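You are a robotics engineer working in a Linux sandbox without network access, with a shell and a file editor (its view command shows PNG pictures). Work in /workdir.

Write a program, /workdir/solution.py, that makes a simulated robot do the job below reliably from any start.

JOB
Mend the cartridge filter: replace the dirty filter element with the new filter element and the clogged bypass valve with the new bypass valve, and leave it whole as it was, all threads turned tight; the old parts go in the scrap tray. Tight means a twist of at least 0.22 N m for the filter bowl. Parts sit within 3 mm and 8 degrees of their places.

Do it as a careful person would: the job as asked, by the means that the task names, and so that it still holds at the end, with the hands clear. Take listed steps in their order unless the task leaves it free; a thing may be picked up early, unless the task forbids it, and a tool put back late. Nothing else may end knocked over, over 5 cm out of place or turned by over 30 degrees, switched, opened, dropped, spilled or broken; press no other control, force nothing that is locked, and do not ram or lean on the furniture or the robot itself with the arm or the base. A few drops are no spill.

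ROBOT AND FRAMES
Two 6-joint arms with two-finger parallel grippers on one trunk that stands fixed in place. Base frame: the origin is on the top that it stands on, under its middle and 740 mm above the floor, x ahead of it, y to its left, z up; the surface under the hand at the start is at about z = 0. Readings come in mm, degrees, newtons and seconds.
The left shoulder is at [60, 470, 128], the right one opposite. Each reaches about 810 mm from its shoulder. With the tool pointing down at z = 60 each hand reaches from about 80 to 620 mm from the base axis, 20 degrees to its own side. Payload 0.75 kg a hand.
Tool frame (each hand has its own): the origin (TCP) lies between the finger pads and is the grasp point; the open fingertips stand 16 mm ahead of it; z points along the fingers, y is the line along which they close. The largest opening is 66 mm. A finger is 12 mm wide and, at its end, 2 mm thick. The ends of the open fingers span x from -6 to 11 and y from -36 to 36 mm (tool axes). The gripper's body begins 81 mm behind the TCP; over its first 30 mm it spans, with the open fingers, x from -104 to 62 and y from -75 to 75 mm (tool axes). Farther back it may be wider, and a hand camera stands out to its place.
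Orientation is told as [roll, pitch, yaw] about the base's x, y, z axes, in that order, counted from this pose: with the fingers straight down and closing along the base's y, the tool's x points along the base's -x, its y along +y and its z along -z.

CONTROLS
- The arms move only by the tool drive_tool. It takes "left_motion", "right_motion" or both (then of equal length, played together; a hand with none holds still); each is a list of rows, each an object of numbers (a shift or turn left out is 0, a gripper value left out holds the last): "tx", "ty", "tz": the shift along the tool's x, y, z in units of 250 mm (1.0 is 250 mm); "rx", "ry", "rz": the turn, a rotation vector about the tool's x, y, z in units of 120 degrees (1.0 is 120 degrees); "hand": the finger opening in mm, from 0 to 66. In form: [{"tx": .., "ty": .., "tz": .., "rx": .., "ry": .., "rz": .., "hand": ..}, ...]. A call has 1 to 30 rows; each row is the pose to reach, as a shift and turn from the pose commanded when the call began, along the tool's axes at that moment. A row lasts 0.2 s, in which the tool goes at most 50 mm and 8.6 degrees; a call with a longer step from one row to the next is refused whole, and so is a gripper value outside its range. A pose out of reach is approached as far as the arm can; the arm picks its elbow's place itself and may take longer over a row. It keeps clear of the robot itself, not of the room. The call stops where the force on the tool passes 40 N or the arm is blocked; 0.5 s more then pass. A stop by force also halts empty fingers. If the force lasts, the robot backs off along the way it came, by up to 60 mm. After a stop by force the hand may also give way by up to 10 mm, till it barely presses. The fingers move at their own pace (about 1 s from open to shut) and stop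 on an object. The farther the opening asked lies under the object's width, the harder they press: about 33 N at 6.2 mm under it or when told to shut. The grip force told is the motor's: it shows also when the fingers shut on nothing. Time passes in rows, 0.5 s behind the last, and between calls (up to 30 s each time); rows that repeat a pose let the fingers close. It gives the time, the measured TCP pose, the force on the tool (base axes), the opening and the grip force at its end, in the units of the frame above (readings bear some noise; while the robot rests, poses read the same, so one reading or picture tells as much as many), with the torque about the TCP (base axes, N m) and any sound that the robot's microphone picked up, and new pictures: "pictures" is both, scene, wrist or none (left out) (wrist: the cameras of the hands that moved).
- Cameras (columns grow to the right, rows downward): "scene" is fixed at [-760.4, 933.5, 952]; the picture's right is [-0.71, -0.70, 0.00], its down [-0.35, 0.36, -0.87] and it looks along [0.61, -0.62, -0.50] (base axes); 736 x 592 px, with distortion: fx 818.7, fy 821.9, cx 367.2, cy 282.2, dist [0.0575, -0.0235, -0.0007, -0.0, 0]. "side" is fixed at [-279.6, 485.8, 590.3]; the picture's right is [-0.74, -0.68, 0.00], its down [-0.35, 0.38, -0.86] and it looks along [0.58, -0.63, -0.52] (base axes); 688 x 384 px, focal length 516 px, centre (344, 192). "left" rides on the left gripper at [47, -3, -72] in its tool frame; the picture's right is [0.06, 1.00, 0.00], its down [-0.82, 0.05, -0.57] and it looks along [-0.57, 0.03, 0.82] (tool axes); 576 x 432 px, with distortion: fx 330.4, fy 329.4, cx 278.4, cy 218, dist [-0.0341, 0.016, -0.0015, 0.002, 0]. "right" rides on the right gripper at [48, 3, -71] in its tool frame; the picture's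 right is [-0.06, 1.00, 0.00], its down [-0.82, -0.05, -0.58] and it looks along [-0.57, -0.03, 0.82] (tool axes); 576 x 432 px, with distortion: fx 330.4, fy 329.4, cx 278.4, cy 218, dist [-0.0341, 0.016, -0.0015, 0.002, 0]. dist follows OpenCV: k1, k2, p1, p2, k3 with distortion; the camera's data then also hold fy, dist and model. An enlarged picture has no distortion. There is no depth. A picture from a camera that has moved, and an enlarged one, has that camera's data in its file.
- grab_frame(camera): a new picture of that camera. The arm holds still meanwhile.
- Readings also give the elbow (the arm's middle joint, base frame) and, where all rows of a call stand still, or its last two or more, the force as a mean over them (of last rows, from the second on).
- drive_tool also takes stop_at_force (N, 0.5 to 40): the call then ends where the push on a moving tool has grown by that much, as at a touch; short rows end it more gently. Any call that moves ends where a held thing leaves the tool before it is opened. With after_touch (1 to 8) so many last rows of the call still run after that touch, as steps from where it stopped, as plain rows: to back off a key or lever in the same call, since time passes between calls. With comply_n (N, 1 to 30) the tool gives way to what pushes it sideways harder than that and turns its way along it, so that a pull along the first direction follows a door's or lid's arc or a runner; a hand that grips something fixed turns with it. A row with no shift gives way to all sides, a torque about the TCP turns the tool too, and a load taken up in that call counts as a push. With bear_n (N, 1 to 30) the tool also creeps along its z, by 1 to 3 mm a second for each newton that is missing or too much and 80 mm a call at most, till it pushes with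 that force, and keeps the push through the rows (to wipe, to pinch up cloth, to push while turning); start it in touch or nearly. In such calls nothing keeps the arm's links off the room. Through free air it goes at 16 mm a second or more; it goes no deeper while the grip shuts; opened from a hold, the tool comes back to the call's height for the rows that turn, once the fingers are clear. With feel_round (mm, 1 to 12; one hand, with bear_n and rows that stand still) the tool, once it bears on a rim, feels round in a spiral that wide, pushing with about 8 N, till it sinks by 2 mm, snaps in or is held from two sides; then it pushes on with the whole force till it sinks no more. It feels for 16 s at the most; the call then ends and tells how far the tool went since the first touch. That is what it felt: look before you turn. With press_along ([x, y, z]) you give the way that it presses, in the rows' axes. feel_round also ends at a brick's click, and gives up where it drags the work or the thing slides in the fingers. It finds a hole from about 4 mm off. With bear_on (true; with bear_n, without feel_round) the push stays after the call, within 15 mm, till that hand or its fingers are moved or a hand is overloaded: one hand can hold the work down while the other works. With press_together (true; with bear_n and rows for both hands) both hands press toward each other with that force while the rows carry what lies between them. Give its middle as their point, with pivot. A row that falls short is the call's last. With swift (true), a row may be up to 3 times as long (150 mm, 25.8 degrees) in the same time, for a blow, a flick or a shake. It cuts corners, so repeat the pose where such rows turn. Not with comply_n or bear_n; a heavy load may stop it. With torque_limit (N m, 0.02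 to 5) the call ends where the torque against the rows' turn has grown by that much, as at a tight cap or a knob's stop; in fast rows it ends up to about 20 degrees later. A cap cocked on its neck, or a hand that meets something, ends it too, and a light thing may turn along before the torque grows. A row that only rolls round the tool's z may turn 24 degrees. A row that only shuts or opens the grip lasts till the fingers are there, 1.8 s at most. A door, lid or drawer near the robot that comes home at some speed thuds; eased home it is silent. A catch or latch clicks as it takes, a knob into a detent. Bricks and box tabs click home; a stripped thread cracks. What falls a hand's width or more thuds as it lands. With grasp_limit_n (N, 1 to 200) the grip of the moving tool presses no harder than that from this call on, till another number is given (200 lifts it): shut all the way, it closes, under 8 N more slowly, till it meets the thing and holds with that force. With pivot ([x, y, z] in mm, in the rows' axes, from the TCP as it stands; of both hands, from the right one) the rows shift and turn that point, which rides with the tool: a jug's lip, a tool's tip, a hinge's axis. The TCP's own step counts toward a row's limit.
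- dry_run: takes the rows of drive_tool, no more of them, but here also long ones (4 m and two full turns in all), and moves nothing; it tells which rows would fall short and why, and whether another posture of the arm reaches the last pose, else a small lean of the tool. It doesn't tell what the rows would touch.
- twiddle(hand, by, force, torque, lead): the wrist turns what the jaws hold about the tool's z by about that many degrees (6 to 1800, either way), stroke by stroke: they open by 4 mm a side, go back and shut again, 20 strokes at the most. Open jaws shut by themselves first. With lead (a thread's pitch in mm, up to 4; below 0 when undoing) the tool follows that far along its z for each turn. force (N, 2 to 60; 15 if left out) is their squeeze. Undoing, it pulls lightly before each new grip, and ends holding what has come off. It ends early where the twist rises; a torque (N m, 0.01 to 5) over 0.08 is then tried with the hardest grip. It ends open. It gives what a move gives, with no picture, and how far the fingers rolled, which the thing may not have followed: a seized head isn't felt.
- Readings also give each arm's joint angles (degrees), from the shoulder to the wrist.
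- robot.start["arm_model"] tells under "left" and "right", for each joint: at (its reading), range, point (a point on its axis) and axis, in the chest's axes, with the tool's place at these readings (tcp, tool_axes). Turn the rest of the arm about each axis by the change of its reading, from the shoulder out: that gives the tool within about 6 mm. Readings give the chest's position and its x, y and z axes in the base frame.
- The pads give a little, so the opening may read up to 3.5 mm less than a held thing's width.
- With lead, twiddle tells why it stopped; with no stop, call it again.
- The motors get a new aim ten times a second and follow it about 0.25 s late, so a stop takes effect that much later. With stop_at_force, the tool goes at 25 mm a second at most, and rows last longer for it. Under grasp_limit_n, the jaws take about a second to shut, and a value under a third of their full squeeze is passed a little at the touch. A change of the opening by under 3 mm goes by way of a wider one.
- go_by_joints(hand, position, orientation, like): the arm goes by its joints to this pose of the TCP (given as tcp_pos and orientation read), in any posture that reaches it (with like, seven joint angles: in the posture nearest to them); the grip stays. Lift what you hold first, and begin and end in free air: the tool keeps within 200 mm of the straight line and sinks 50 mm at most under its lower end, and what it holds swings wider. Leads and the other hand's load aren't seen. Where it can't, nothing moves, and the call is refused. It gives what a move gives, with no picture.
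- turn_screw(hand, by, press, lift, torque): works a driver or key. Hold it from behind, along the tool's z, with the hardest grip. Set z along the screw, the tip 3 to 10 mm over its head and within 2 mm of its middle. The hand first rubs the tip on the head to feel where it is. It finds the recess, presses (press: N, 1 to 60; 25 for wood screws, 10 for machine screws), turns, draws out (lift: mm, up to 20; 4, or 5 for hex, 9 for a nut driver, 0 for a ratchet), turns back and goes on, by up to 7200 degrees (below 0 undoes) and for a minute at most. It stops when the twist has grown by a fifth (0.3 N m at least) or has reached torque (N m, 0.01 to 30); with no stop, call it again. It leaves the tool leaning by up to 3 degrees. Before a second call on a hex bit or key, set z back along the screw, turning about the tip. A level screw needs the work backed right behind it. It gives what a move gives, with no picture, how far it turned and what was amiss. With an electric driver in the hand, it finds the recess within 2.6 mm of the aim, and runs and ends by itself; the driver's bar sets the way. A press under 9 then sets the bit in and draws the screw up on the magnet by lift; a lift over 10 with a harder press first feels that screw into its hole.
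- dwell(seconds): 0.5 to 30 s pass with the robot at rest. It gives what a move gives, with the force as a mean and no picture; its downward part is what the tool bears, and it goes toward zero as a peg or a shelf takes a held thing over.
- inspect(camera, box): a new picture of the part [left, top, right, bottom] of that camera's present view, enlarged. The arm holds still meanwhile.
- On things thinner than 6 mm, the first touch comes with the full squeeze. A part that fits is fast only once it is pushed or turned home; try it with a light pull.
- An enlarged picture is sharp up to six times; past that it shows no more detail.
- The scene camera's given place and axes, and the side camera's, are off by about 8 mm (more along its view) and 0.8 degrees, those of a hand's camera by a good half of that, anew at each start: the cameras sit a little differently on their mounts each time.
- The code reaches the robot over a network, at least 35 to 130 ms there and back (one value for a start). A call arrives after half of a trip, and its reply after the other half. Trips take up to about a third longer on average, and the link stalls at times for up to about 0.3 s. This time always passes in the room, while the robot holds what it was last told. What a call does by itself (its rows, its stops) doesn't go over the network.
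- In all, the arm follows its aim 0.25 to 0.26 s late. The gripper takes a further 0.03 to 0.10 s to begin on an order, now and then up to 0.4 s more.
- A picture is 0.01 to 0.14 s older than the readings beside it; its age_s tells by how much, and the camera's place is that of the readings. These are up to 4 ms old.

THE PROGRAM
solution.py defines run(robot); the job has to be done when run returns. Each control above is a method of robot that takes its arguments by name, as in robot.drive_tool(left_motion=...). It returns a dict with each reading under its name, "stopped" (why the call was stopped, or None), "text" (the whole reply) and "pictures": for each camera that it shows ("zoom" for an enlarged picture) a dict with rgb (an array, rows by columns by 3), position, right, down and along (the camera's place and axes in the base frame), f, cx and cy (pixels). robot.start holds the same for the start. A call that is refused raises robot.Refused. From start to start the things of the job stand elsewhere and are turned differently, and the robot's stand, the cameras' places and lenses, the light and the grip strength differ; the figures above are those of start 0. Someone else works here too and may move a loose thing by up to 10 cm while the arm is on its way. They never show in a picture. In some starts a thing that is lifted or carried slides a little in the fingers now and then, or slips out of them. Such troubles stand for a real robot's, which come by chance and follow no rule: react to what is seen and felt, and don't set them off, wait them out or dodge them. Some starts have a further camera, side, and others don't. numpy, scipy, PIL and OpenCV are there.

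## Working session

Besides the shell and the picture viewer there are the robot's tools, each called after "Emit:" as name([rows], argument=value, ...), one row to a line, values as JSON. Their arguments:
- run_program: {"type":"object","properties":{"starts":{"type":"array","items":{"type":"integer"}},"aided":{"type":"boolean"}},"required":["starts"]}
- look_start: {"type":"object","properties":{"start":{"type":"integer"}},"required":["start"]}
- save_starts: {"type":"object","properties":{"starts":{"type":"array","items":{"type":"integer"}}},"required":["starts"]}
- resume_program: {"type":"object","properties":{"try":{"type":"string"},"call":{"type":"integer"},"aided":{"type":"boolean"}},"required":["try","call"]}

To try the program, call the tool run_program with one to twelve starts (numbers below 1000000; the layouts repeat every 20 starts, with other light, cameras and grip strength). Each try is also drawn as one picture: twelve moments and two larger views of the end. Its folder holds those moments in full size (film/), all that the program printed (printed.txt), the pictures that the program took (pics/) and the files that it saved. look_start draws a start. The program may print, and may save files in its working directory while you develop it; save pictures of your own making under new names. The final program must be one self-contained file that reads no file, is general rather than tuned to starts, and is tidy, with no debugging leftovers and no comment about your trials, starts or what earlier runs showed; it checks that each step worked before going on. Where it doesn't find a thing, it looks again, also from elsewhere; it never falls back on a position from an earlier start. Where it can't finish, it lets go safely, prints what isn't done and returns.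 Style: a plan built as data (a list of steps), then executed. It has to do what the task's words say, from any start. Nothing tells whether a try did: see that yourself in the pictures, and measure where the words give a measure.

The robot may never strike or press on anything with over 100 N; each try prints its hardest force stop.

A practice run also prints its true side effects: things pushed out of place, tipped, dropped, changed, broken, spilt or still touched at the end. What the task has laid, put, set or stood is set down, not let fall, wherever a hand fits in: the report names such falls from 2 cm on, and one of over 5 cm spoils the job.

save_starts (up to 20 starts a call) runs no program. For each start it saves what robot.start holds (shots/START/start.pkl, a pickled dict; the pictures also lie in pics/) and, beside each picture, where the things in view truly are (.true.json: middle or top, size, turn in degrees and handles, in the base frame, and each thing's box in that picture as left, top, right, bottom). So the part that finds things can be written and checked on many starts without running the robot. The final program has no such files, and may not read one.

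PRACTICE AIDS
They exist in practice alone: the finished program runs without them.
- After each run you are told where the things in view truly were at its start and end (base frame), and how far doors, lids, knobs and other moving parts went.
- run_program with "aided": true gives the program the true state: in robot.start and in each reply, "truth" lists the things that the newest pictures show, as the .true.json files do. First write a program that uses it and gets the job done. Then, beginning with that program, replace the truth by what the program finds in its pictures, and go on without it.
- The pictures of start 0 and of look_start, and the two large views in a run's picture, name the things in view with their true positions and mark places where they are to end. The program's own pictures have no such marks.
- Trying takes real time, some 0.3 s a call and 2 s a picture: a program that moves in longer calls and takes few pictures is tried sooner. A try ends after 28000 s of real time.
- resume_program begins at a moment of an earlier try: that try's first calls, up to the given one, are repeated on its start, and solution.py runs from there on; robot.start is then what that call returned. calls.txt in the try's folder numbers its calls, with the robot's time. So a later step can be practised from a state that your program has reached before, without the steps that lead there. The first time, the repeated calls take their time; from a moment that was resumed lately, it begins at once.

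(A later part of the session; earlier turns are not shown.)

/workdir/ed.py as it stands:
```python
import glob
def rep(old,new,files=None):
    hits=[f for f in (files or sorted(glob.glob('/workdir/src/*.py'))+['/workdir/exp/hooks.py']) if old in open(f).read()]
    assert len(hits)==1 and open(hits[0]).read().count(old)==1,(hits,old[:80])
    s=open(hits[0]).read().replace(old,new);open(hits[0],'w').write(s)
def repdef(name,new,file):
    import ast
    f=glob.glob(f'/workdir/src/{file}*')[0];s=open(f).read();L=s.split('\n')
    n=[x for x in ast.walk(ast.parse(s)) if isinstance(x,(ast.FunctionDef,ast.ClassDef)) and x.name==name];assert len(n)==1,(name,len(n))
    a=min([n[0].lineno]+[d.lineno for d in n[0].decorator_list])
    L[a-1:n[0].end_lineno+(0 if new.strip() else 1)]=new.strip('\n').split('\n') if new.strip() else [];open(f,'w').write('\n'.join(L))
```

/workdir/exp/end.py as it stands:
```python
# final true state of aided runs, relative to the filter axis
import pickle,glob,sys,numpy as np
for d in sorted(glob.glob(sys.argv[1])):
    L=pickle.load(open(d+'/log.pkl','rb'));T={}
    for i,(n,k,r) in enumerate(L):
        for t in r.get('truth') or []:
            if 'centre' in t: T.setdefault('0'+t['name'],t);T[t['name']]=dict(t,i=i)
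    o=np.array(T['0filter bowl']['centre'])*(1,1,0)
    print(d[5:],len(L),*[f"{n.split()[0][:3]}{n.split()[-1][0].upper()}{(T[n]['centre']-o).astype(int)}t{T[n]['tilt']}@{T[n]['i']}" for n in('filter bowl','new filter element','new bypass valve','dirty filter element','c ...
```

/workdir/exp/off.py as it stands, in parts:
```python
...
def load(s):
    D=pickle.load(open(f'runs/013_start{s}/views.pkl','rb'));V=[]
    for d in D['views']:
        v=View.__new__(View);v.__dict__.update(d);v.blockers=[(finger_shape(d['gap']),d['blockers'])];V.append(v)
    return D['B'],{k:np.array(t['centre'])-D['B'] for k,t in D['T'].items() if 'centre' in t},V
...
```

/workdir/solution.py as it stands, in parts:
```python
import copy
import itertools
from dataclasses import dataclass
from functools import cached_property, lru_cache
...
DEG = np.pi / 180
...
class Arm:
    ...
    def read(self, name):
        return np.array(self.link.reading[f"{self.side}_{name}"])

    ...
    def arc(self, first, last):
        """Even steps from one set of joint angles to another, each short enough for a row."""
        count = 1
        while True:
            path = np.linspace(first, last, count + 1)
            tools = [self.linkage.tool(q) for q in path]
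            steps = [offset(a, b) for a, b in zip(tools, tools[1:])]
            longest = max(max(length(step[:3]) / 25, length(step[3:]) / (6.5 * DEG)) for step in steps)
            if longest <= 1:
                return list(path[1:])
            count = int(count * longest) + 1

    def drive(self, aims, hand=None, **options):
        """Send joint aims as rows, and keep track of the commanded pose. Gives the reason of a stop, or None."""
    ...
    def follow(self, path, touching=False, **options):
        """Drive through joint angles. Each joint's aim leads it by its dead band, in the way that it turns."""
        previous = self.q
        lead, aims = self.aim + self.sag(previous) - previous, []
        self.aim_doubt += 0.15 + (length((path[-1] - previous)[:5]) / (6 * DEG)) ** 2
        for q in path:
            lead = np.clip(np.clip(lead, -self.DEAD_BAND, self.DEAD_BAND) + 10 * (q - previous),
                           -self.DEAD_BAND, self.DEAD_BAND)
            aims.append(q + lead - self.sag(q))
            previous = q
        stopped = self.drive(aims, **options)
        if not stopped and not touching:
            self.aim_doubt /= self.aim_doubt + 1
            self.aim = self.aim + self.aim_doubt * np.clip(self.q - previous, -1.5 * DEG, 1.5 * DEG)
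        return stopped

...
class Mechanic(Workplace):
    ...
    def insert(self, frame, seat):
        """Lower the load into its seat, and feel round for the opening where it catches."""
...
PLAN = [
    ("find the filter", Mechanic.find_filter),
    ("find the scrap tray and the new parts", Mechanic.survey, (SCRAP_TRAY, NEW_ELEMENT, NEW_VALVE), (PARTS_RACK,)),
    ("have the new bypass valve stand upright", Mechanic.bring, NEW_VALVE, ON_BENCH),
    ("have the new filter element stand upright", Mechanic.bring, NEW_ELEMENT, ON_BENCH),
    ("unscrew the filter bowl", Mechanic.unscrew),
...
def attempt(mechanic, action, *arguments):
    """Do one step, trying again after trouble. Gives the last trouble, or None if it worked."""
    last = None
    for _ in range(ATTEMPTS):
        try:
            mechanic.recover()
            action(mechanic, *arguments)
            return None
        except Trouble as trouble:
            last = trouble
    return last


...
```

Emit:
run_program(starts=[5002,5004,5012,5017,5019,5025,5026,5028,5031,5034], aided=true)

```text
start 5002: the program ran to its end; ended at 1048 s after 466 calls; force stops 0; side effects: none; picture: runs/031_start5002/film.png
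truly, at the start (base frame, mm): new filter element middle [404.0, -71.0, 31.0], turned 166.0 degrees; new bypass valve middle [162.0, -249.0, 15.0], turned -158.0 degrees; filter bowl middle [315.0, -62.0, 78.0], turned -90.0 degrees; scrap tray top [325.0, 83.0, 4.0], turned -90.0 degrees; tall wing nut middle [254.0, 216.0, 62.0], turned -90.0 degrees; scrap tray middle [325.0, 83.0, 15.0], turned -90.0 degrees; pushrod middle [326.0, 211.0, 39.0], turned -90.0 degrees; long-shafted drive gear middle [322.0, -371.0, 39.0], turned -90.0 degrees; pushrod middle [326.0, 251.0, 39.0], turned -90.0 degrees; bronze bush middle [258.0, -371.0, 15.0], turned -90.0 degrees; oil filler cap middle [254.0, 271.0, 30.0], turned -90.0 degrees; pushrod middle [326.0, 291.0, 39.0], turned -90.0 degrees; tall wing nut middle [254.0, 326.0, 62.0], turned -90.0 degrees; black idler gear middle [322.0, -443.0, 31.0], turned -90.0 degrees; bronze bush middle [258.0, -443.0, 15.0], turned -90.0 degrees; gear housing middle [440.0, -402.0, 9.0], turned -90.0 degrees
truly, at the end (base frame, mm): new filter element middle [315.0, -62.0, 57.0], turned -138.0 degrees; new bypass valve middle [315.0, -62.0, 92.0], turned -154.0 degrees; filter bowl middle [315.0, -62.0, 78.0], turned 33.0 degrees; dirty filter element middle [369.0, 85.0, 35.0], turned -103.0 degrees; clogged bypass valve middle [285.0, 54.0, 19.0], turned -56.0 degrees; scrap tray top [325.0, 83.0, 4.0], turned -90.0 degrees; tall wing nut middle [254.0, 326.0, 62.0], turned -90.0 degrees; black idler gear middle [322.0, -443.0, 31.0], turned -90.0 degrees; bronze bush middle [258.0, -443.0, 15.0], turned -90.0 degrees; long-shafted drive gear middle [322.0, -371.0, 39.0], turned -90.0 degrees; pushrod middle [326.0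, 331.0, 39.0], turned -90.0 degrees; bronze bush middle [258.0, -371.0, 15.0], turned -90.0 degrees; pushrod middle [326.0, 291.0, 39.0], turned -90.0 degrees; oil filler cap middle [254.0, 271.0, 30.0], turned -90.0 degrees; tall wing nut middle [254.0, 216.0, 62.0], turned -90.0 degrees; pushrod middle [326.0, 251.0, 39.0], turned -90.0 degrees

start 5004: the program ran to its end; ended at 1051 s after 463 calls; force stops 0; side effects: none; picture: runs/031_start5004/film.png
truly, at the start (base frame, mm): new filter element middle [390.0, -40.0, 26.0], turned 110.0 degrees; new bypass valve middle [356.0, -138.0, 15.0], turned -166.0 degrees; filter bowl middle [265.0, 38.0, 78.0], turned -90.0 degrees; scrap tray top [275.0, 182.0, 4.0], turned -90.0 degrees; scrap tray middle [275.0, 182.0, 15.0], turned -90.0 degrees; tall wing nut middle [204.0, 315.0, 62.0], turned -90.0 degrees; pushrod middle [276.0, 310.0, 39.0], turned -90.0 degrees; pushrod middle [276.0, 350.0, 39.0], turned -90.0 degrees; long-shafted drive gear middle [272.0, -271.0, 39.0], turned -90.0 degrees; cartridge filter leaflet middle [537.0, 4.0, 133.0], turned -99.0 degrees; bronze bush middle [208.0, -271.0, 15.0], turned -90.0 degrees; pushrod middle [276.0, 390.0, 39.0], turned -90.0 degrees; oil filler cap middle [204.0, 371.0, 30.0], turned -90.0 degrees; tall wing nut middle [204.0, 425.0, 62.0], turned -90.0 degrees; black idler gear middle [272.0, -343.0, 31.0], turned -90.0 degrees; gear housing middle [390.0, -302.0, 9.0], turned -90.0 degrees
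truly, at the end (base frame, mm): new filter element middle [265.0, 38.0, 57.0], turned 150.0 degrees; new bypass valve middle [265.0, 38.0, 92.0], turned -132.0 degrees; filter bowl middle [265.0, 38.0, 78.0], turned 62.0 degrees; dirty filter element middle [237.0, 182.0, 35.0], turned -74.0 degrees; clogged bypass valve middle [323.0, 190.0, 19.0], turned -102.0 degrees; scrap tray top [275.0, 182.0, 4.0], turned -90.0 degrees; tall wing nut middle [204.0, 425.0, 62.0], turned -90.0 degrees; pushrod middle [276.0, 430.0, 39.0], turned -90.0 degrees; pushrod middle [276.0, 390.0, 39.0], turned -90.0 degrees; tall wing nut middle [204.0, 315.0, 62.0], turned -90.0 degrees; pushrod middle [276.0, 350.0, 39.0], turned -90.0 degrees; black idler gear middle [272.0, -343.0, 31.0], turned -90.0 degrees; oil filler cap middle [204.0, 371.0, 30.0], turned -90.0 degrees; pushrod middle [276.0, 310.0, 39.0], turned -90.0 degrees; bronze bush middle [208.0, -343.0, 15.0], turned -90.0 degrees; clear rocker cover middle [400.0, 417.0, 43.0], turned -90.0 degrees

start 5012: the program ran to its end; ended at 1019 s after 452 calls; force stops 0; side effects: none; picture: runs/031_start5012/film.png
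truly, at the start (base frame, mm): new filter element middle [204.0, -133.0, 31.0], turned -1.0 degrees; new bypass valve middle [450.0, -122.0, 15.0], turned 64.0 degrees; filter bowl middle [315.0, 38.0, 78.0], turned -90.0 degrees; scrap tray top [325.0, 183.0, 4.0], turned -90.0 degrees; long-shafted drive gear middle [322.0, -271.0, 39.0], turned -90.0 degrees; scrap tray middle [325.0, 183.0, 15.0], turned -90.0 degrees; bronze bush middle [258.0, -271.0, 15.0], turned -90.0 degrees; tall wing nut middle [254.0, 316.0, 62.0], turned -90.0 degrees; black idler gear middle [322.0, -343.0, 31.0], turned -90.0 degrees; bronze bush middle [258.0, -343.0, 15.0], turned -90.0 degrees; pushrod middle [326.0, 311.0, 39.0], turned -90.0 degrees; gear housing middle [440.0, -302.0, 9.0], turned -90.0 degrees; pushrod middle [326.0, 351.0, 39.0], turned -90.0 degrees; oil filler cap middle [254.0, 371.0, 30.0], turned -90.0 degrees; cartridge filter leaflet middle [596.0, 22.0, 133.0], turned -91.0 degrees; pushrod middle [326.0, 391.0, 39.0], turned -90.0 degrees
truly, at the end (base frame, mm): new filter element middle [315.0, 38.0, 57.0], turned 6.0 degrees; filter bowl middle [315.0, 38.0, 78.0], turned 62.0 degrees; dirty filter element middle [288.0, 183.0, 35.0], turned -46.0 degrees; clogged bypass valve middle [372.0, 190.0, 19.0], turned 47.0 degrees; scrap tray top [325.0, 183.0, 4.0], turned -90.0 degrees; tall wing nut middle [254.0, 426.0, 62.0], turned -90.0 degrees; tall wing nut middle [254.0, 316.0, 62.0], turned -90.0 degrees; pushrod middle [326.0, 431.0, 39.0], turned -90.0 degrees; pushrod middle [326.0, 391.0, 39.0], turned -90.0 degrees; oil filler cap middle [254.0, 371.0, 30.0], turned -90.0 degrees; pushrod middle [326.0, 351.0, 39.0], turned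 -90.0 degrees; black idler gear middle [322.0, -343.0, 31.0], turned -90.0 degrees; bronze bush middle [258.0, -343.0, 15.0], turned -90.0 degrees; pushrod middle [326.0, 311.0, 39.0], turned -90.0 degrees; long-shafted drive gear middle [322.0, -271.0, 39.0], turned -90.0 degrees; clear rocker cover middle [450.0, 418.0, 43.0], turned -90.0 degrees

start 5017: the program ran to its end; ended at 1123 s after 498 calls; force stops 0; side effects: none; picture: runs/031_start5017/film.png
truly, at the start (base frame, mm): new filter element middle [271.0, -243.0, 31.0], turned 14.0 degrees; new bypass valve middle [152.0, -112.0, 15.0], turned -50.0 degrees; filter bowl middle [315.0, -12.0, 78.0], turned -90.0 degrees; scrap tray top [325.0, 133.0, 4.0], turned -90.0 degrees; scrap tray middle [325.0, 133.0, 15.0], turned -90.0 degrees; long-shafted drive gear middle [322.0, -321.0, 39.0], turned -90.0 degrees; tall wing nut middle [254.0, 266.0, 62.0], turned -90.0 degrees; bronze bush middle [258.0, -321.0, 15.0], turned -90.0 degrees; pushrod middle [326.0, 261.0, 39.0], turned -90.0 degrees; black idler gear middle [322.0, -393.0, 31.0], turned -90.0 degrees; bronze bush middle [258.0, -393.0, 15.0], turned -90.0 degrees; pushrod middle [326.0, 301.0, 39.0], turned -90.0 degrees; gear housing middle [440.0, -352.0, 9.0], turned -90.0 degrees; oil filler cap middle [254.0, 321.0, 30.0], turned -90.0 degrees; pushrod middle [326.0, 341.0, 39.0], turned -90.0 degrees; tall wing nut middle [254.0, 376.0, 62.0], turned -90.0 degrees
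truly, at the end (base frame, mm): new filter element middle [315.0, -12.0, 57.0], turned 4.0 degrees; new bypass valve middle [316.0, -12.0, 92.0], turned -93.0 degrees; filter bowl middle [315.0, -12.0, 78.0], turned -179.0 degrees; dirty filter element middle [290.0, 129.0, 35.0], turned -31.0 degrees; clogged bypass valve middle [376.0, 140.0, 19.0], turned -62.0 degrees; scrap tray top [325.0, 133.0, 4.0], turned -90.0 degrees; tall wing nut middle [254.0, 376.0, 62.0], turned -90.0 degrees; pushrod middle [326.0, 381.0, 39.0], turned -90.0 degrees; black idler gear middle [322.0, -393.0, 31.0], turned -90.0 degrees; bronze bush middle [258.0, -393.0, 15.0], turned -90.0 degrees; pushrod middle [326.0, 341.0, 39.0], turned -90.0 degrees; tall wing nut middle [254.0, 266.0, 62.0], turned -90.0 degrees; oil filler cap middle [254.0, 321.0, 30.0], turned -90.0 degrees; long-shafted drive gear middle [322.0, -321.0, 39.0], turned -90.0 degrees; bronze bush middle [258.0, -321.0, 15.0], turned -90.0 degrees; pushrod middle [326.0, 301.0, 39.0], turned -90.0 degrees

start 5019: the program ran to its end; ended at 1249 s after 542 calls; force stops 0; side effects: none; picture: runs/031_start5019/film.png
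truly, at the start (base frame, mm): new filter element middle [236.0, -174.0, 31.0], turned 102.0 degrees; new bypass valve middle [365.0, -188.0, 15.0], turned 35.0 degrees; filter bowl middle [315.0, 38.0, 78.0], turned -90.0 degrees; scrap tray top [325.0, 182.0, 4.0], turned -90.0 degrees; long-shafted drive gear middle [322.0, -271.0, 39.0], turned -90.0 degrees; scrap tray middle [325.0, 182.0, 15.0], turned -90.0 degrees; bronze bush middle [258.0, -271.0, 15.0], turned -90.0 degrees; tall wing nut middle [254.0, 315.0, 62.0], turned -90.0 degrees; black idler gear middle [322.0, -343.0, 31.0], turned -90.0 degrees; pushrod middle [326.0, 310.0, 39.0], turned -90.0 degrees; gear housing middle [440.0, -302.0, 9.0], turned -90.0 degrees; bronze bush middle [258.0, -343.0, 15.0], turned -90.0 degrees; cartridge filter leaflet middle [567.0, 31.0, 133.0], turned -82.0 degrees; pushrod middle [326.0, 350.0, 39.0], turned -90.0 degrees; oil filler cap middle [254.0, 371.0, 30.0], turned -90.0 degrees; tall wing nut middle [254.0, 425.0, 62.0], turned -90.0 degrees
truly, at the end (base frame, mm): new filter element middle [315.0, 38.0, 57.0], turned 78.0 degrees; new bypass valve middle [315.0, 38.0, 92.0], turned -131.0 degrees; filter bowl middle [315.0, 38.0, 78.0], turned 65.0 degrees; dirty filter element middle [320.0, 184.0, 35.0], turned -64.0 degrees; clogged bypass valve middle [375.0, 192.0, 19.0], turned -134.0 degrees; scrap tray top [325.0, 182.0, 4.0], turned -90.0 degrees; tall wing nut middle [254.0, 425.0, 62.0], turned -90.0 degrees; tall wing nut middle [254.0, 315.0, 62.0], turned -90.0 degrees; pushrod middle [326.0, 430.0, 39.0], turned -90.0 degrees; pushrod middle [326.0, 390.0, 39.0], turned -90.0 degrees; oil filler cap middle [254.0, 371.0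, 30.0], turned -90.0 degrees; pushrod middle [326.0, 350.0, 39.0], turned -90.0 degrees; black idler gear middle [322.0, -343.0, 31.0], turned -90.0 degrees; bronze bush middle [258.0, -343.0, 15.0], turned -90.0 degrees; pushrod middle [326.0, 310.0, 39.0], turned -90.0 degrees; long-shafted drive gear middle [322.0, -271.0, 39.0], turned -90.0 degrees

start 5025: the program ran to its end; ended at 1071 s after 482 calls; force stops 0; side effects: none; picture: runs/031_start5025/film.png
truly, at the start (base frame, mm): new filter element middle [387.0, -286.0, 26.0], turned 22.0 degrees; new bypass valve middle [208.0, -75.0, 15.0], turned -32.0 degrees; filter bowl middle [315.0, -62.0, 78.0], turned -90.0 degrees; scrap tray top [325.0, 82.0, 4.0], turned -90.0 degrees; tall wing nut middle [254.0, 215.0, 62.0], turned -90.0 degrees; scrap tray middle [325.0, 82.0, 15.0], turned -90.0 degrees; pushrod middle [326.0, 210.0, 39.0], turned -90.0 degrees; long-shafted drive gear middle [322.0, -371.0, 39.0], turned -90.0 degrees; pushrod middle [326.0, 250.0, 39.0], turned -90.0 degrees; bronze bush middle [258.0, -371.0, 15.0], turned -90.0 degrees; oil filler cap middle [254.0, 271.0, 30.0], turned -90.0 degrees; pushrod middle [326.0, 290.0, 39.0], turned -90.0 degrees; tall wing nut middle [254.0, 325.0, 62.0], turned -90.0 degrees; black idler gear middle [322.0, -443.0, 31.0], turned -90.0 degrees; bronze bush middle [258.0, -443.0, 15.0], turned -90.0 degrees; pushrod middle [326.0, 330.0, 39.0], turned -90.0 degrees
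truly, at the end (base frame, mm): new filter element middle [315.0, -62.0, 57.0], turned -78.0 degrees; new bypass valve middle [315.0, -62.0, 92.0], turned 3.0 degrees; filter bowl middle [315.0, -62.0, 78.0], turned 117.0 degrees; dirty filter element middle [290.0, 80.0, 35.0], turned -91.0 degrees; clogged bypass valve middle [375.0, 92.0, 19.0], turned -54.0 degrees; scrap tray top [325.0, 82.0, 4.0], turned -90.0 degrees; tall wing nut middle [254.0, 325.0, 62.0], turned -90.0 degrees; black idler gear middle [322.0, -443.0, 31.0], turned -90.0 degrees; bronze bush middle [258.0, -443.0, 15.0], turned -90.0 degrees; long-shafted drive gear middle [322.0, -371.0, 39.0], turned -90.0 degrees; bronze bush middle [258.0, -371.0, 15.0], turned -90.0 degrees; pushrod middle [326.0, 330.0, 39.0], turned -90.0 degrees; pushrod middle [326.0, 290.0, 39.0], turned -90.0 degrees; blue breather middle [403.0, 494.0, 16.0], turned -90.0 degrees; oil filler cap middle [254.0, 271.0, 30.0], turned -90.0 degrees; tall wing nut middle [254.0, 215.0, 62.0], turned -90.0 degrees

start 5026: the program ran to its end; ended at 1121 s after 481 calls; force stops 0; side effects: none; picture: runs/031_start5026/film.png
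truly, at the start (base frame, mm): new filter element middle [405.0, -47.0, 31.0], turned -68.0 degrees; new bypass valve middle [182.0, -70.0, 15.0], turned -134.0 degrees; filter bowl middle [315.0, -62.0, 78.0], turned -90.0 degrees; scrap tray top [325.0, 82.0, 4.0], turned -90.0 degrees; tall wing nut middle [254.0, 215.0, 62.0], turned -90.0 degrees; scrap tray middle [325.0, 82.0, 15.0], turned -90.0 degrees; pushrod middle [326.0, 210.0, 39.0], turned -90.0 degrees; pushrod middle [326.0, 250.0, 39.0], turned -90.0 degrees; oil filler cap middle [254.0, 271.0, 30.0], turned -90.0 degrees; pushrod middle [326.0, 290.0, 39.0], turned -90.0 degrees; tall wing nut middle [254.0, 325.0, 62.0], turned -90.0 degrees; pushrod middle [326.0, 330.0, 39.0], turned -90.0 degrees; long-shafted drive gear middle [322.0, -371.0, 39.0], turned -90.0 degrees; bronze bush middle [258.0, -371.0, 15.0], turned -90.0 degrees; clear rocker cover middle [450.0, 317.0, 43.0], turned -90.0 degrees; cartridge filter leaflet middle [603.0, -42.0, 133.0], turned -85.0 degrees
truly, at the end (base frame, mm): new filter element middle [315.0, -62.0, 57.0], turned -66.0 degrees; new bypass valve middle [316.0, -62.0, 92.0], turned -104.0 degrees; filter bowl middle [315.0, -63.0, 78.0], turned -118.0 degrees; dirty filter element middle [275.0, 90.0, 35.0], turned -88.0 degrees; clogged bypass valve middle [326.0, 72.0, 19.0], turned -71.0 degrees; scrap tray top [325.0, 82.0, 4.0], turned -90.0 degrees; tall wing nut middle [254.0, 325.0, 62.0], turned -90.0 degrees; black idler gear middle [322.0, -443.0, 31.0], turned -90.0 degrees; bronze bush middle [258.0, -443.0, 15.0], turned -90.0 degrees; long-shafted drive gear middle [322.0, -371.0, 39.0], turned -90.0 degrees; bronze bush middle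 [258.0, -371.0, 15.0], turned -90.0 degrees; pushrod middle [326.0, 330.0, 39.0], turned -90.0 degrees; pushrod middle [326.0, 290.0, 39.0], turned -90.0 degrees; blue breather middle [403.0, 494.0, 16.0], turned -90.0 degrees; oil filler cap middle [254.0, 271.0, 30.0], turned -90.0 degrees; tall wing nut middle [254.0, 215.0, 62.0], turned -90.0 degrees

start 5028: the program ran to its end; ended at 1104 s after 464 calls; force stops 0; side effects: none; picture: runs/031_start5028/film.png
truly, at the start (base frame, mm): new filter element middle [230.0, -79.0, 31.0], turned 77.0 degrees; new bypass valve middle [376.0, 4.0, 15.0], turned 118.0 degrees; filter bowl middle [265.0, 138.0, 78.0], turned -90.0 degrees; scrap tray top [275.0, 282.0, 4.0], turned -90.0 degrees; tall wing nut middle [204.0, 415.0, 62.0], turned -90.0 degrees; pushrod middle [276.0, 410.0, 39.0], turned -90.0 degrees; scrap tray middle [275.0, 282.0, 15.0], turned -90.0 degrees; cover screw middle [270.0, -560.0, 24.0], turned -90.0 degrees; knurled relief cap middle [390.0, -457.0, 19.0], turned -90.0 degrees; pushrod middle [276.0, 450.0, 39.0], turned -90.0 degrees; cover screw middle [270.0, -598.0, 24.0], turned -90.0 degrees; dowel pin middle [210.0, -560.0, 25.0], turned -90.0 degrees; dowel pin middle [210.0, -598.0, 25.0], turned -90.0 degrees; cover screw middle [270.0, -636.0, 24.0], turned -90.0 degrees; pushrod middle [276.0, 490.0, 39.0], turned -90.0 degrees; green cross screwdriver middle [385.0, -613.0, 15.0], turned -90.0 degrees
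truly, at the end (base frame, mm): new filter element middle [265.0, 137.0, 57.0], turned 108.0 degrees; new bypass valve middle [265.0, 137.0, 92.0], turned 49.0 degrees; filter bowl middle [265.0, 138.0, 78.0], turned 56.0 degrees; dirty filter element middle [237.0, 283.0, 35.0], turned -63.0 degrees; clogged bypass valve middle [324.0, 291.0, 19.0], turned -50.0 degrees; scrap tray top [275.0, 282.0, 4.0], turned -90.0 degrees; tall wing nut middle [204.0, 415.0, 62.0], turned -90.0 degrees; tall wing nut middle [204.0, 525.0, 62.0], turned -90.0 degrees; pushrod middle [276.0, 450.0, 39.0], turned -90.0 degrees; pushrod middle [276.0, 490.0, 39.0], turned -90.0 degrees; pushrod middle [276.0, 410.0, 39.0], turned -90.0 degrees; pushrod middle [276.0, 530.0, 39.0], turned -90.0 degrees; oil filler cap middle [204.0, 471.0, 30.0], turned -90.0 degrees; cover screw middle [270.0, -560.0, 24.0], turned -90.0 degrees; dowel pin middle [210.0, -560.0, 25.0], turned -90.0 degrees; clear rocker cover middle [400.0, 517.0, 43.0], turned -90.0 degrees

start 5031: the program ran to its end; ended at 2672 s after 762 calls; force stops 0; side effects: none; picture: runs/031_start5031/film.png
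truly, at the start (base frame, mm): new filter element middle [402.0, -122.0, 34.0], turned -98.0 degrees; new bypass valve middle [306.0, -125.0, 15.0], turned 138.0 degrees; filter bowl middle [315.0, -62.0, 78.0], turned -90.0 degrees; scrap tray top [325.0, 83.0, 4.0], turned -90.0 degrees; tall wing nut middle [254.0, 216.0, 62.0], turned -90.0 degrees; pushrod middle [326.0, 211.0, 39.0], turned -90.0 degrees; scrap tray middle [325.0, 83.0, 15.0], turned -90.0 degrees; pushrod middle [326.0, 251.0, 39.0], turned -90.0 degrees; oil filler cap middle [254.0, 271.0, 30.0], turned -90.0 degrees; tall wing nut middle [254.0, 326.0, 62.0], turned -90.0 degrees; pushrod middle [326.0, 291.0, 39.0], turned -90.0 degrees; long-shafted drive gear middle [322.0, -371.0, 39.0], turned -90.0 degrees; bronze bush middle [258.0, -371.0, 15.0], turned -90.0 degrees; pushrod middle [326.0, 331.0, 39.0], turned -90.0 degrees; cartridge filter leaflet middle [604.0, -44.0, 133.0], turned -94.0 degrees; black idler gear middle [322.0, -443.0, 31.0], turned -90.0 degrees
truly, at the end (base frame, mm): new filter element middle [315.0, -62.0, 57.0], turned 135.0 degrees; new bypass valve middle [316.0, -62.0, 92.0], turned 1.0 degrees; filter bowl middle [315.0, -62.0, 78.0], turned 105.0 degrees; dirty filter element middle [291.0, 81.0, 35.0], turned -88.0 degrees; clogged bypass valve middle [377.0, 90.0, 19.0], turned -73.0 degrees; scrap tray top [325.0, 83.0, 4.0], turned -90.0 degrees; tall wing nut middle [254.0, 326.0, 62.0], turned -90.0 degrees; black idler gear middle [322.0, -443.0, 31.0], turned -90.0 degrees; bronze bush middle [258.0, -443.0, 15.0], turned -90.0 degrees; long-shafted drive gear middle [322.0, -371.0, 39.0], turned -90.0 degrees; pushrod middle [326.0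, 331.0, 39.0], turned -90.0 degrees; bronze bush middle [258.0, -371.0, 15.0], turned -90.0 degrees; pushrod middle [326.0, 291.0, 39.0], turned -90.0 degrees; blue breather middle [403.0, 495.0, 16.0], turned -90.0 degrees; oil filler cap middle [254.0, 271.0, 30.0], turned -90.0 degrees; tall wing nut middle [254.0, 216.0, 62.0], turned -90.0 degrees

start 5034: the program ran to its end; ended at 1137 s after 511 calls; force stops 0; side effects: none; picture: runs/031_start5034/film.png
truly, at the start (base frame, mm): new filter element middle [421.0, -40.0, 31.0], turned -155.0 degrees; new bypass valve middle [157.0, -119.0, 15.0], turned 73.0 degrees; filter bowl middle [315.0, 38.0, 78.0], turned -90.0 degrees; scrap tray top [325.0, 183.0, 4.0], turned -90.0 degrees; scrap tray middle [325.0, 183.0, 15.0], turned -90.0 degrees; tall wing nut middle [254.0, 316.0, 62.0], turned -90.0 degrees; pushrod middle [326.0, 311.0, 39.0], turned -90.0 degrees; long-shafted drive gear middle [322.0, -271.0, 39.0], turned -90.0 degrees; pushrod middle [326.0, 351.0, 39.0], turned -90.0 degrees; bronze bush middle [258.0, -271.0, 15.0], turned -90.0 degrees; oil filler cap middle [254.0, 371.0, 30.0], turned -90.0 degrees; pushrod middle [326.0, 391.0, 39.0], turned -90.0 degrees; cartridge filter leaflet middle [625.0, 109.0, 133.0], turned -91.0 degrees; tall wing nut middle [254.0, 426.0, 62.0], turned -90.0 degrees; black idler gear middle [322.0, -343.0, 31.0], turned -90.0 degrees; bronze bush middle [258.0, -343.0, 15.0], turned -90.0 degrees
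truly, at the end (base frame, mm): new filter element middle [315.0, 37.0, 57.0], turned 177.0 degrees; new bypass valve middle [315.0, 37.0, 92.0], turned 38.0 degrees; filter bowl middle [315.0, 38.0, 78.0], turned 88.0 degrees; dirty filter element middle [289.0, 183.0, 35.0], turned -14.0 degrees; clogged bypass valve middle [375.0, 193.0, 19.0], turned -121.0 degrees; scrap tray top [325.0, 183.0, 4.0], turned -90.0 degrees; tall wing nut middle [254.0, 426.0, 62.0], turned -90.0 degrees; tall wing nut middle [254.0, 316.0, 62.0], turned -90.0 degrees; pushrod middle [326.0, 431.0, 39.0], turned -90.0 degrees; pushrod middle [326.0, 391.0, 39.0], turned -90.0 degrees; oil filler cap middle [254.0, 371.0, 30.0], turned -90.0 degrees; pushrod middle [326.0, 351.0, 39.0], turned -90.0 degrees; black idler gear middle [322.0, -343.0, 31.0], turned -90.0 degrees; bronze bush middle [258.0, -343.0, 15.0], turned -90.0 degrees; pushrod middle [326.0, 311.0, 39.0], turned -90.0 degrees; clear rocker cover middle [450.0, 418.0, 43.0], turned -90.0 degrees
```

```bash
cd /workdir && python3 exp/end.py 'runs/031_*'; for d in runs/031_*; do echo == $d; grep -E 'FORCED|TROUBLE' $d/dbg.txt | grep -v '(forced)' | cut -c1-100 | head -8; done
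```

```text
031_start5002 467 filB[ 0  0 78]t0@466 newE[ 0  0 57]t0@466 newV[ 0  0 92]t0@466 dirE[ 54 147  35]t0@466 cloV[-30 116  19]t0@466 
031_start5004 464 filB[ 0  0 78]t0@463 newE[ 0  0 57]t180@463 newV[ 0  0 92]t0@463 dirE[-28 144  35]t0@463 cloV[ 58 152  19]t0@463 
031_start5012 453 filB[ 0  0 78]t0@452 newE[ 0  0 57]t0@452 newV[ 0  0 92]t0@452 dirE[-27 145  35]t0@452 cloV[ 57 152  19]t0@452 
031_start5017 499 filB[ 0  0 78]t0@498 newE[ 0  0 57]t0@498 newV[ 1  0 92]t0@498 dirE[-25 141  35]t0@498 cloV[ 61 152  19]t0@498 
031_start5019 542 filB[ 0  0 78]t0@541 newE[ 0  0 57]t0@541 newV[ 0  0 92]t0@541 dirE[  5 146  35]t0@541 cloV[ 60 154  19]t0@541 
031_start5025 483 filB[ 0  0 78]t0@482 newE[ 0  0 57]t180@482 newV[ 0  0 92]t0@482 dirE[-25 142  35]t0@482 cloV[ 60 154  19]t0@482 
031_start5026 482 filB[ 0 -1 78]t0@481 newE[ 0  0 57]t0@481 newV[ 1  0 92]t0@481 dirE[-40 152  35]t0@481 cloV[ 11 134  19]t0@481 
031_start5028 465 filB[ 0  0 78]t0@464 newE[ 0 -1 57]t0@464 newV[ 0 -1 92]t0@464 dirE[-28 145  35]t0@464 cloV[ 59 153  19]t0@464 
031_start5031 763 filB[ 0  0 78]t0@762 newE[ 0  0 57]t180@762 newV[ 1  0 92]t0@762 dirE[-24 143  35]t0@762 cloV[ 62 152  19]t0@762 
031_start5034 512 filB[ 0  0 78]t0@511 newE[ 0 -1 57]t180@511 newV[ 0 -1 92]t0@511 dirE[-26 145  35]t0@511 cloV[ 60 155  19]t0@511 
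== runs/031_start5002
[215] FORCED DROP dirty filter element at [ 55.  147.4 156.6]
[292] FORCED DROP new bypass valve at [-74.7 -76.2 129.9]
== runs/031_start5004
[105] FORCED DROP new filter element at [-139.7  -62.1   94.7]
[240] FORCED DROP dirty filter element at [-26.2 136.3 151.6]
== runs/031_start5012
[167] FORCED DROP clogged bypass valve at [ 57.9 129.5 156.4]
[227] FORCED DROP dirty filter element at [-12.5 100.3 157.7]
== runs/031_start5017
[137] FORCED DROP filter bowl at [ 133.9 -128.1  175.5]
[365] FORCED DROP filter bowl at [-109.1  -10.9  229.3]
== runs/031_start5019
[210] TROUBLE stopped in row 10 (left hand): the held thing left the tool; the commanded pose is now
[268] FORCED DROP new filter element at [ -61.8 -172.8  114.4]
[298] TROUBLE drive_tool was refused: row 1 steps farther than a row can; nothing moved ['travel', '
[320] FORCED DROP new bypass valve at [ 29.8 -60.9 147.9]
== runs/031_start5025
[83] FORCED DROP new filter element at [  54.9 -157.3  114.4]
[247] FORCED DROP dirty filter element at [-22.7 136.4 156.4]
== runs/031_start5026
[161] FORCED DROP clogged bypass valve at [-35.5 149.8 157.5]
[323] FORCED DROP filter bowl at [ 34.4 -30.8 236. ]
== runs/031_start5028
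[135] FORCED DROP filter bowl at [-172.    82.1  157.5]
[258] FORCED DROP new bypass valve at [ 28.9 -40.1 150.3]
== runs/031_start5031
[238] TROUBLE the fingers missed the clogged bypass valve ['run', 'attempt', 'bring', 'pick', 'pinch
[332] FORCED DROP new filter element at [ 57.4 -35.  154.4]
[447] FORCED DROP filter bowl at [-20.6 -14.  243.4]
[600] TROUBLE the filter bowl has moved ['<module>', 'run', 'run', 'attempt', 'bring', 'pick']
== runs/031_start5034
[206] FORCED DROP dirty filter element at [-17.7 123.7 155.4]
[283] FORCED DROP new filter element at [ 35.9 -21.7 148.7]
```

```bash
cd /workdir && export OMP_NUM_THREADS=1 && cat src/*.py > good_v5.py && python3 - <<'E'
import pickle,numpy as np
def tr(d,name,side,a,b):
    L=pickle.load(open(d+'/log.pkl','rb'))
    for i in range(a,b):
        n,k,r=L[i];t=[t for t in r.get('truth',[]) if t['name']==name];M=k.get(side+'_motion',[{}])
        print(i,r.get('time'),n[:5],len(M),M[0].get('hand'),r.get(side+'_tcp_pos'),r.get(side+'_finger_gap'),r.get(side+'_grip_force'),(t[0]['centre'],t[0]['tilt']) if t else '')
tr('runs/031_start5031','clogged bypass valve','left',234,241)
E
awk -F'[][]' '$2>=225 && $2<=258' runs/031_start5031/dbg.txt | grep -v '>>' | cut -c1-150; echo; awk -F'[][]' '$2>=447 && $2<=625' runs/031_start5031/dbg.txt | grep -v '>>' | sed 's/filter //; s/  */ /g' | awk '!/search/ || NR<14' | uniq | cut -c1-130 | head -40
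```

```text
234 606.4 drive 4 None [313.2, -65.8, 106.9] 33.9 0.1 ([315.0, -62.0, 92.0], 0)
235 607.8 drive 4 None [312.0, -66.2, 108.7] 33.9 0.0 ([315.0, -62.0, 92.0], 0)
236 609.3 drive 4 None [313.0, -65.9, 109.5] 33.9 0.2 ([315.0, -62.0, 92.0], 0)
237 610.1 drive 1 None [312.9, -65.9, 107.4] 33.9 0.1 ([315.0, -62.0, 92.0], 0)
238 611.2 drive 1 0.0 [312.6, -66.0, 107.5] 28.5 32.6 ([315.0, -61.0, 92.0], 1)
239 612.0 drive 1 None [312.6, -65.9, 107.6] 28.5 32.4 ([315.0, -61.0, 92.0], 1)
240 613.5 drive 1 38.5 [312.6, -65.9, 107.8] 38.2 0.1 ([315.0, -62.0, 92.0], 0)
[238] TROUBLE the fingers missed the clogged bypass valve ['run', 'attempt', 'bring', 'pick', 'pinch']
[238]   let_go [ -1.2   1.  107.7] z[  3.7 -14.2] [ 3.1 -5.  -0.3] Mz 0.04 28.5
[245] examine scrap tray left True [0.85] best 0.85 [ 12.4 145.2  14.8] tilt 0 ERR [ 2.4  0.2 -0.2] truetilt 0
[250] examine clogged bypass valve left True [0.89] best 0.89 [-0.5  1.  91.9] tilt 0 ERR [-0.5  1.  -0.1] truetilt 0
[250] leg clogged bypass valve left -15 [ -0.9   2.3 110.5] z[  3.8 -14.3] -> [ 59.3 157.2  37.5] z[  7.4 -12.8] Surface 4
[256]   pinch [ -0.8   1.9 112.2] z[  4.1 -14.4] 20.3 seen 0.91 [-1.7  3.1  0.3]

[447] FORCED DROP bowl at [-20.6 -14. 243.4]
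[447] TROUBLE the held thing left the tool (forced) ['attempt', 'bring', 'insert', '_hv', 'hover', 'travel', 'go']
[451] search bowl ['0.23 [-41. 105. 34.] 93', '0.22 [-26. 239. 39.] 93']
[451] search bowl ['0.29 [ -7. -82. 78.] 62']
[451] examine bowl right False [0.22] best 0.4 [-4.6 -2.4 85.5] tilt 0 ERR [297.4 234.6 49.5] truetilt 94
[453] search bowl ['0.48 [ -26. -121. 52.] 93', '0.37 [-33. 113. 39.] 92']
[457] search bowl ['0.43 [-47. 121. 54.] 1', '0.42 [ 9. -134. 39.] 89']
[457] search bowl ['0.43 [ 9. -134. 39.] 89']
[461] search bowl ['0.40 [ 17. -135. 38.] 91', '0.38 [ -48. -134. 37.] 92']
[461] search bowl ['0.44 [ -28. -135. 36.] 94']
[465] search bowl ['0.41 [ 17. -135. 38.] 90', '0.38 [ 38. -135. 38.] 92']
[465] search bowl ['0.41 [ 17. -135. 38.] 90']
[465] examine bowl right False [0.4] best 0.41 [-4.6 -2.4 85.5] tilt 0 ERR [297.4 234.6 49.5] truetilt 94
[469] examine bowl right False [0.18] best 0.24 [-4.6 -2.4 85.5] tilt 0 ERR [297.4 234.6 49.5] truetilt 94
[475] examine bowl right False [0.22] best 0.42 [-4.6 -2.4 85.5] tilt 0 ERR [297.4 234.6 49.5] truetilt 94
[481] examine bowl right False [0.21] best 0.59 [-4.6 -2.4 85.5] tilt 0 ERR [297.4 234.6 49.5] truetilt 94
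[489] examine bowl right False [0.12] best 0.35 [-4.6 -2.4 85.5] tilt 0 ERR [297.4 234.6 49.5] truetilt 94
[499] examine bowl right False [0.2] best 0.58 [-4.6 -2.4 85.5] tilt 0 ERR [297.4 234.6 49.5] truetilt 94
[515] examine bowl right False [0.4] best 0.56 [-4.6 -2.4 85.5] tilt 0 ERR [297.4 234.6 49.5] truetilt 94
[523] examine bowl right False [0.11] best 0.36 [-4.6 -2.4 85.5] tilt 0 ERR [297.4 234.6 49.5] truetilt 94
[529] examine bowl right False [0.24] best 0.25 [-4.6 -2.4 85.5] tilt 0 ERR [297.4 234.6 49.5] truetilt 94
[545] examine bowl right False [0.2] best 0.6 [-4.6 -2.4 85.5] tilt 0 ERR [297.4 234.6 49.5] truetilt 94
[556] examine bowl left False [0.21] best 0.39 [-4.6 -2.4 85.5] tilt 0 ERR [297.4 234.6 49.5] truetilt 94
[571] examine bowl right False [0.05] best 0.33 [-4.6 -2.4 85.5] tilt 0 ERR [297.4 234.6 49.5] truetilt 94
[575] examine bowl right False [0.11] best 0.4 [-4.6 -2.4 85.5] tilt 0 ERR [297.4 234.6 49.5] truetilt 94
[583] examine bowl left False [0.15] best 0.44 [-4.6 -2.4 85.5] tilt 0 ERR [297.4 234.6 49.5] truetilt 94
[590] examine bowl right False [0.25] best 0.35 [-4.6 -2.4 85.5] tilt 0 ERR [297.4 234.6 49.5] truetilt 94
[596] examine bowl right True [0.22] best 0.71 [-302.2 -237. 36.4] tilt 94 ERR [-0.2 -0. 0.4] truetilt 94
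[596] leg bowl right -45 [-248.7 -228.8 38.3] z[-42.7 -6.6] -> [-180. -103.7 105.9] z[ 0. 40.5] Surface 0
[600] TROUBLE the bowl has moved ['<module>', 'run', 'run', 'attempt', 'bring', 'pick']
[604] examine bowl right True [0.67] best 0.67 [-301.6 -237.1 37.3] tilt 92 ERR [ 0.4 -0.1 1.3] truetilt 94
[604] leg bowl right -45 [-248.2 -229. 41.1] z[-41.4 -6.3] -> [-180. -103.7 105.9] z[ 0. 40.5] Surface 0
[614] pinch [-247.8 -229.3 40.7] z[-42.2 -5.9] 37.1 seen 0.73 [ 2.4 0. -0.3]
[619] hold [ 0. 0.1 -0.7 -0.2 -0.1 0. ] [-180.4 -98.6 93.7] tilt 0 ERR [-1.4 -1.6 1.7] truetilt 1 was [-1.1 -1.6 2.4] truetilt 1
[621] let_go [-177.9 -102.3 108.5] z[ 0.4 40.9] [ 1.6 -2.3 9.7] Mz 0.22 37.1
```

```bash
cd /workdir && export OMP_NUM_THREADS=1 && python3 - <<'E'
import pickle,numpy as np
L=pickle.load(open('runs/031_start5019/log.pkl','rb'))
w=[]
for n,k,r in L[1:]:
    for s in('left','right'):
        M=k.get(s+'_motion')
        if M and abs(M[0]['rx'])+abs(M[0]['ry'])>1e-3: w.append((round(120*np.linalg.norm([M[0][x] for x in('rx','ry','rz')]),1),round(250*np.linalg.norm([M[0][x] for x in('tx','ty','tz')]))))
print(sorted(w)[-4:],max(x[1] for x in w))
import sys;sys.path.insert(0,'/workdir')
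from ed import *
rep('(6.5 * DEG)','(6 * DEG)')
rep('''        stopped = self.drive(aims, **options)
''','''        stopped = self.drive(self.arc(self.aim, aims[0]) + aims[1:], **options)
''')
rep('''import copy
import itertools
''','''"""Mend the cartridge filter: renew its element and bypass valve, and scrap the old ones.

The hand cameras find each thing by its colour and outline, and both arms are calibrated on pictures of the filter.
The job is the list PLAN at the end. Each step checks its own result and is tried again after trouble.
"""

import copy
import itertools
''')
rep('''        except Trouble as trouble:
            last = trouble''','''        except (Trouble, np.linalg.LinAlgError) as trouble:
            last = trouble''')
E
cat src/*.py > solution.py && cat > exp/tidy.py <<'E'
import ast,re,collections
s=open('solution.py').read();t=ast.parse(s)
print('lines',s.count('\n'),'long',[i+1 for i,l in enumerate(s.split('\n')) if len(l)>120 or l!=l.rstrip()])
c=collections.Counter(re.findall(r'[A-Za-z_]\w*',s))
names=set()
for n in ast.walk(t):
    if isinstance(n,(ast.FunctionDef,ast.ClassDef)): names.add(n.name)
    elif isinstance(n,ast.Name) and isinstance(n.ctx,ast.Store): names.add(n.id)
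    elif isinstance(n,ast.Attribute) and isinstance(n.ctx,ast.Store): names.add(n.attr)
    elif isinstance(n,ast.alias): names.add(n.asname or n.name)
print('once',[n for n in names if c[n]<2])
for f in ast.walk(t):
    if isinstance(f,ast.FunctionDef):
        st={n.id for n in ast.walk(f) if isinstance(n,ast.Name) and isinstance(n.ctx,ast.Store)}|{a.arg for a in f.args.args}
        ld={n.id for n in ast.walk(f) if isinstance(n,ast.Name) and isinstance(n.ctx,ast.Load)}
        u=st-ld-{'_','self'}
        if u: print('unused',f.name,u)
print(re.findall(r'.*(?:truth|open\(|dbg|pickle|print\().*',s))
print(*[l.strip()[l.strip().index('#'):] for l in s.split('\n') if '#' in l and '---' not in l],sep=' | ')
E
python3 exp/tidy.py
```

```text
lines 1733 long []
once []
unused placements {'obstacles', 'thing', 'work'}
unused holds {'work'}
unused pick {'score'}
['            print(f"Stopped: {trouble}. Not done: {\'; \'.join(words for words, *_ in PLAN[number:])}.")', '            print(f"Could not {words}: {trouble}.")']
# Geometry. Lengths are in mm, angles in radians, poses are 4 x 4 matrices. | # Shapes | # the point between the pads that takes hold, in the tool frame | # degrees between the fingers and its axis | # of the pinch on its axis | # the fingertips lie on its ends instead of its sides | # N m; the job asks for 0.22 | # the shape, the colours that give it away, and its other colours | # Pictures, and fitting a shape's edges to them | # a neutral surface's tone, counted from the green bench's | # ranges of hue (degrees), of saturation, and of lightness against the bench | # the share of the edges that was found | # the same, by how clear and exact they are | # Things, and finding them in pictures | # The arms. All poses outside Linkage are in the filter's frame: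 its origin is | # on the bench under the filter's axis. | # The bench as a map of heights | # Getting about and looking | # the thing's pose in the tool frame | # the hand's pose at which the thing rests on its place; None once it is lifted clear | # Where parts go | # heights above the place at which the part is lined up | # below this height the part can't fall off | # Handling the parts | # The jobTraceback (most recent call last):
  File "<stdin>", line 7, in <module>
KeyError: 'rx'
```

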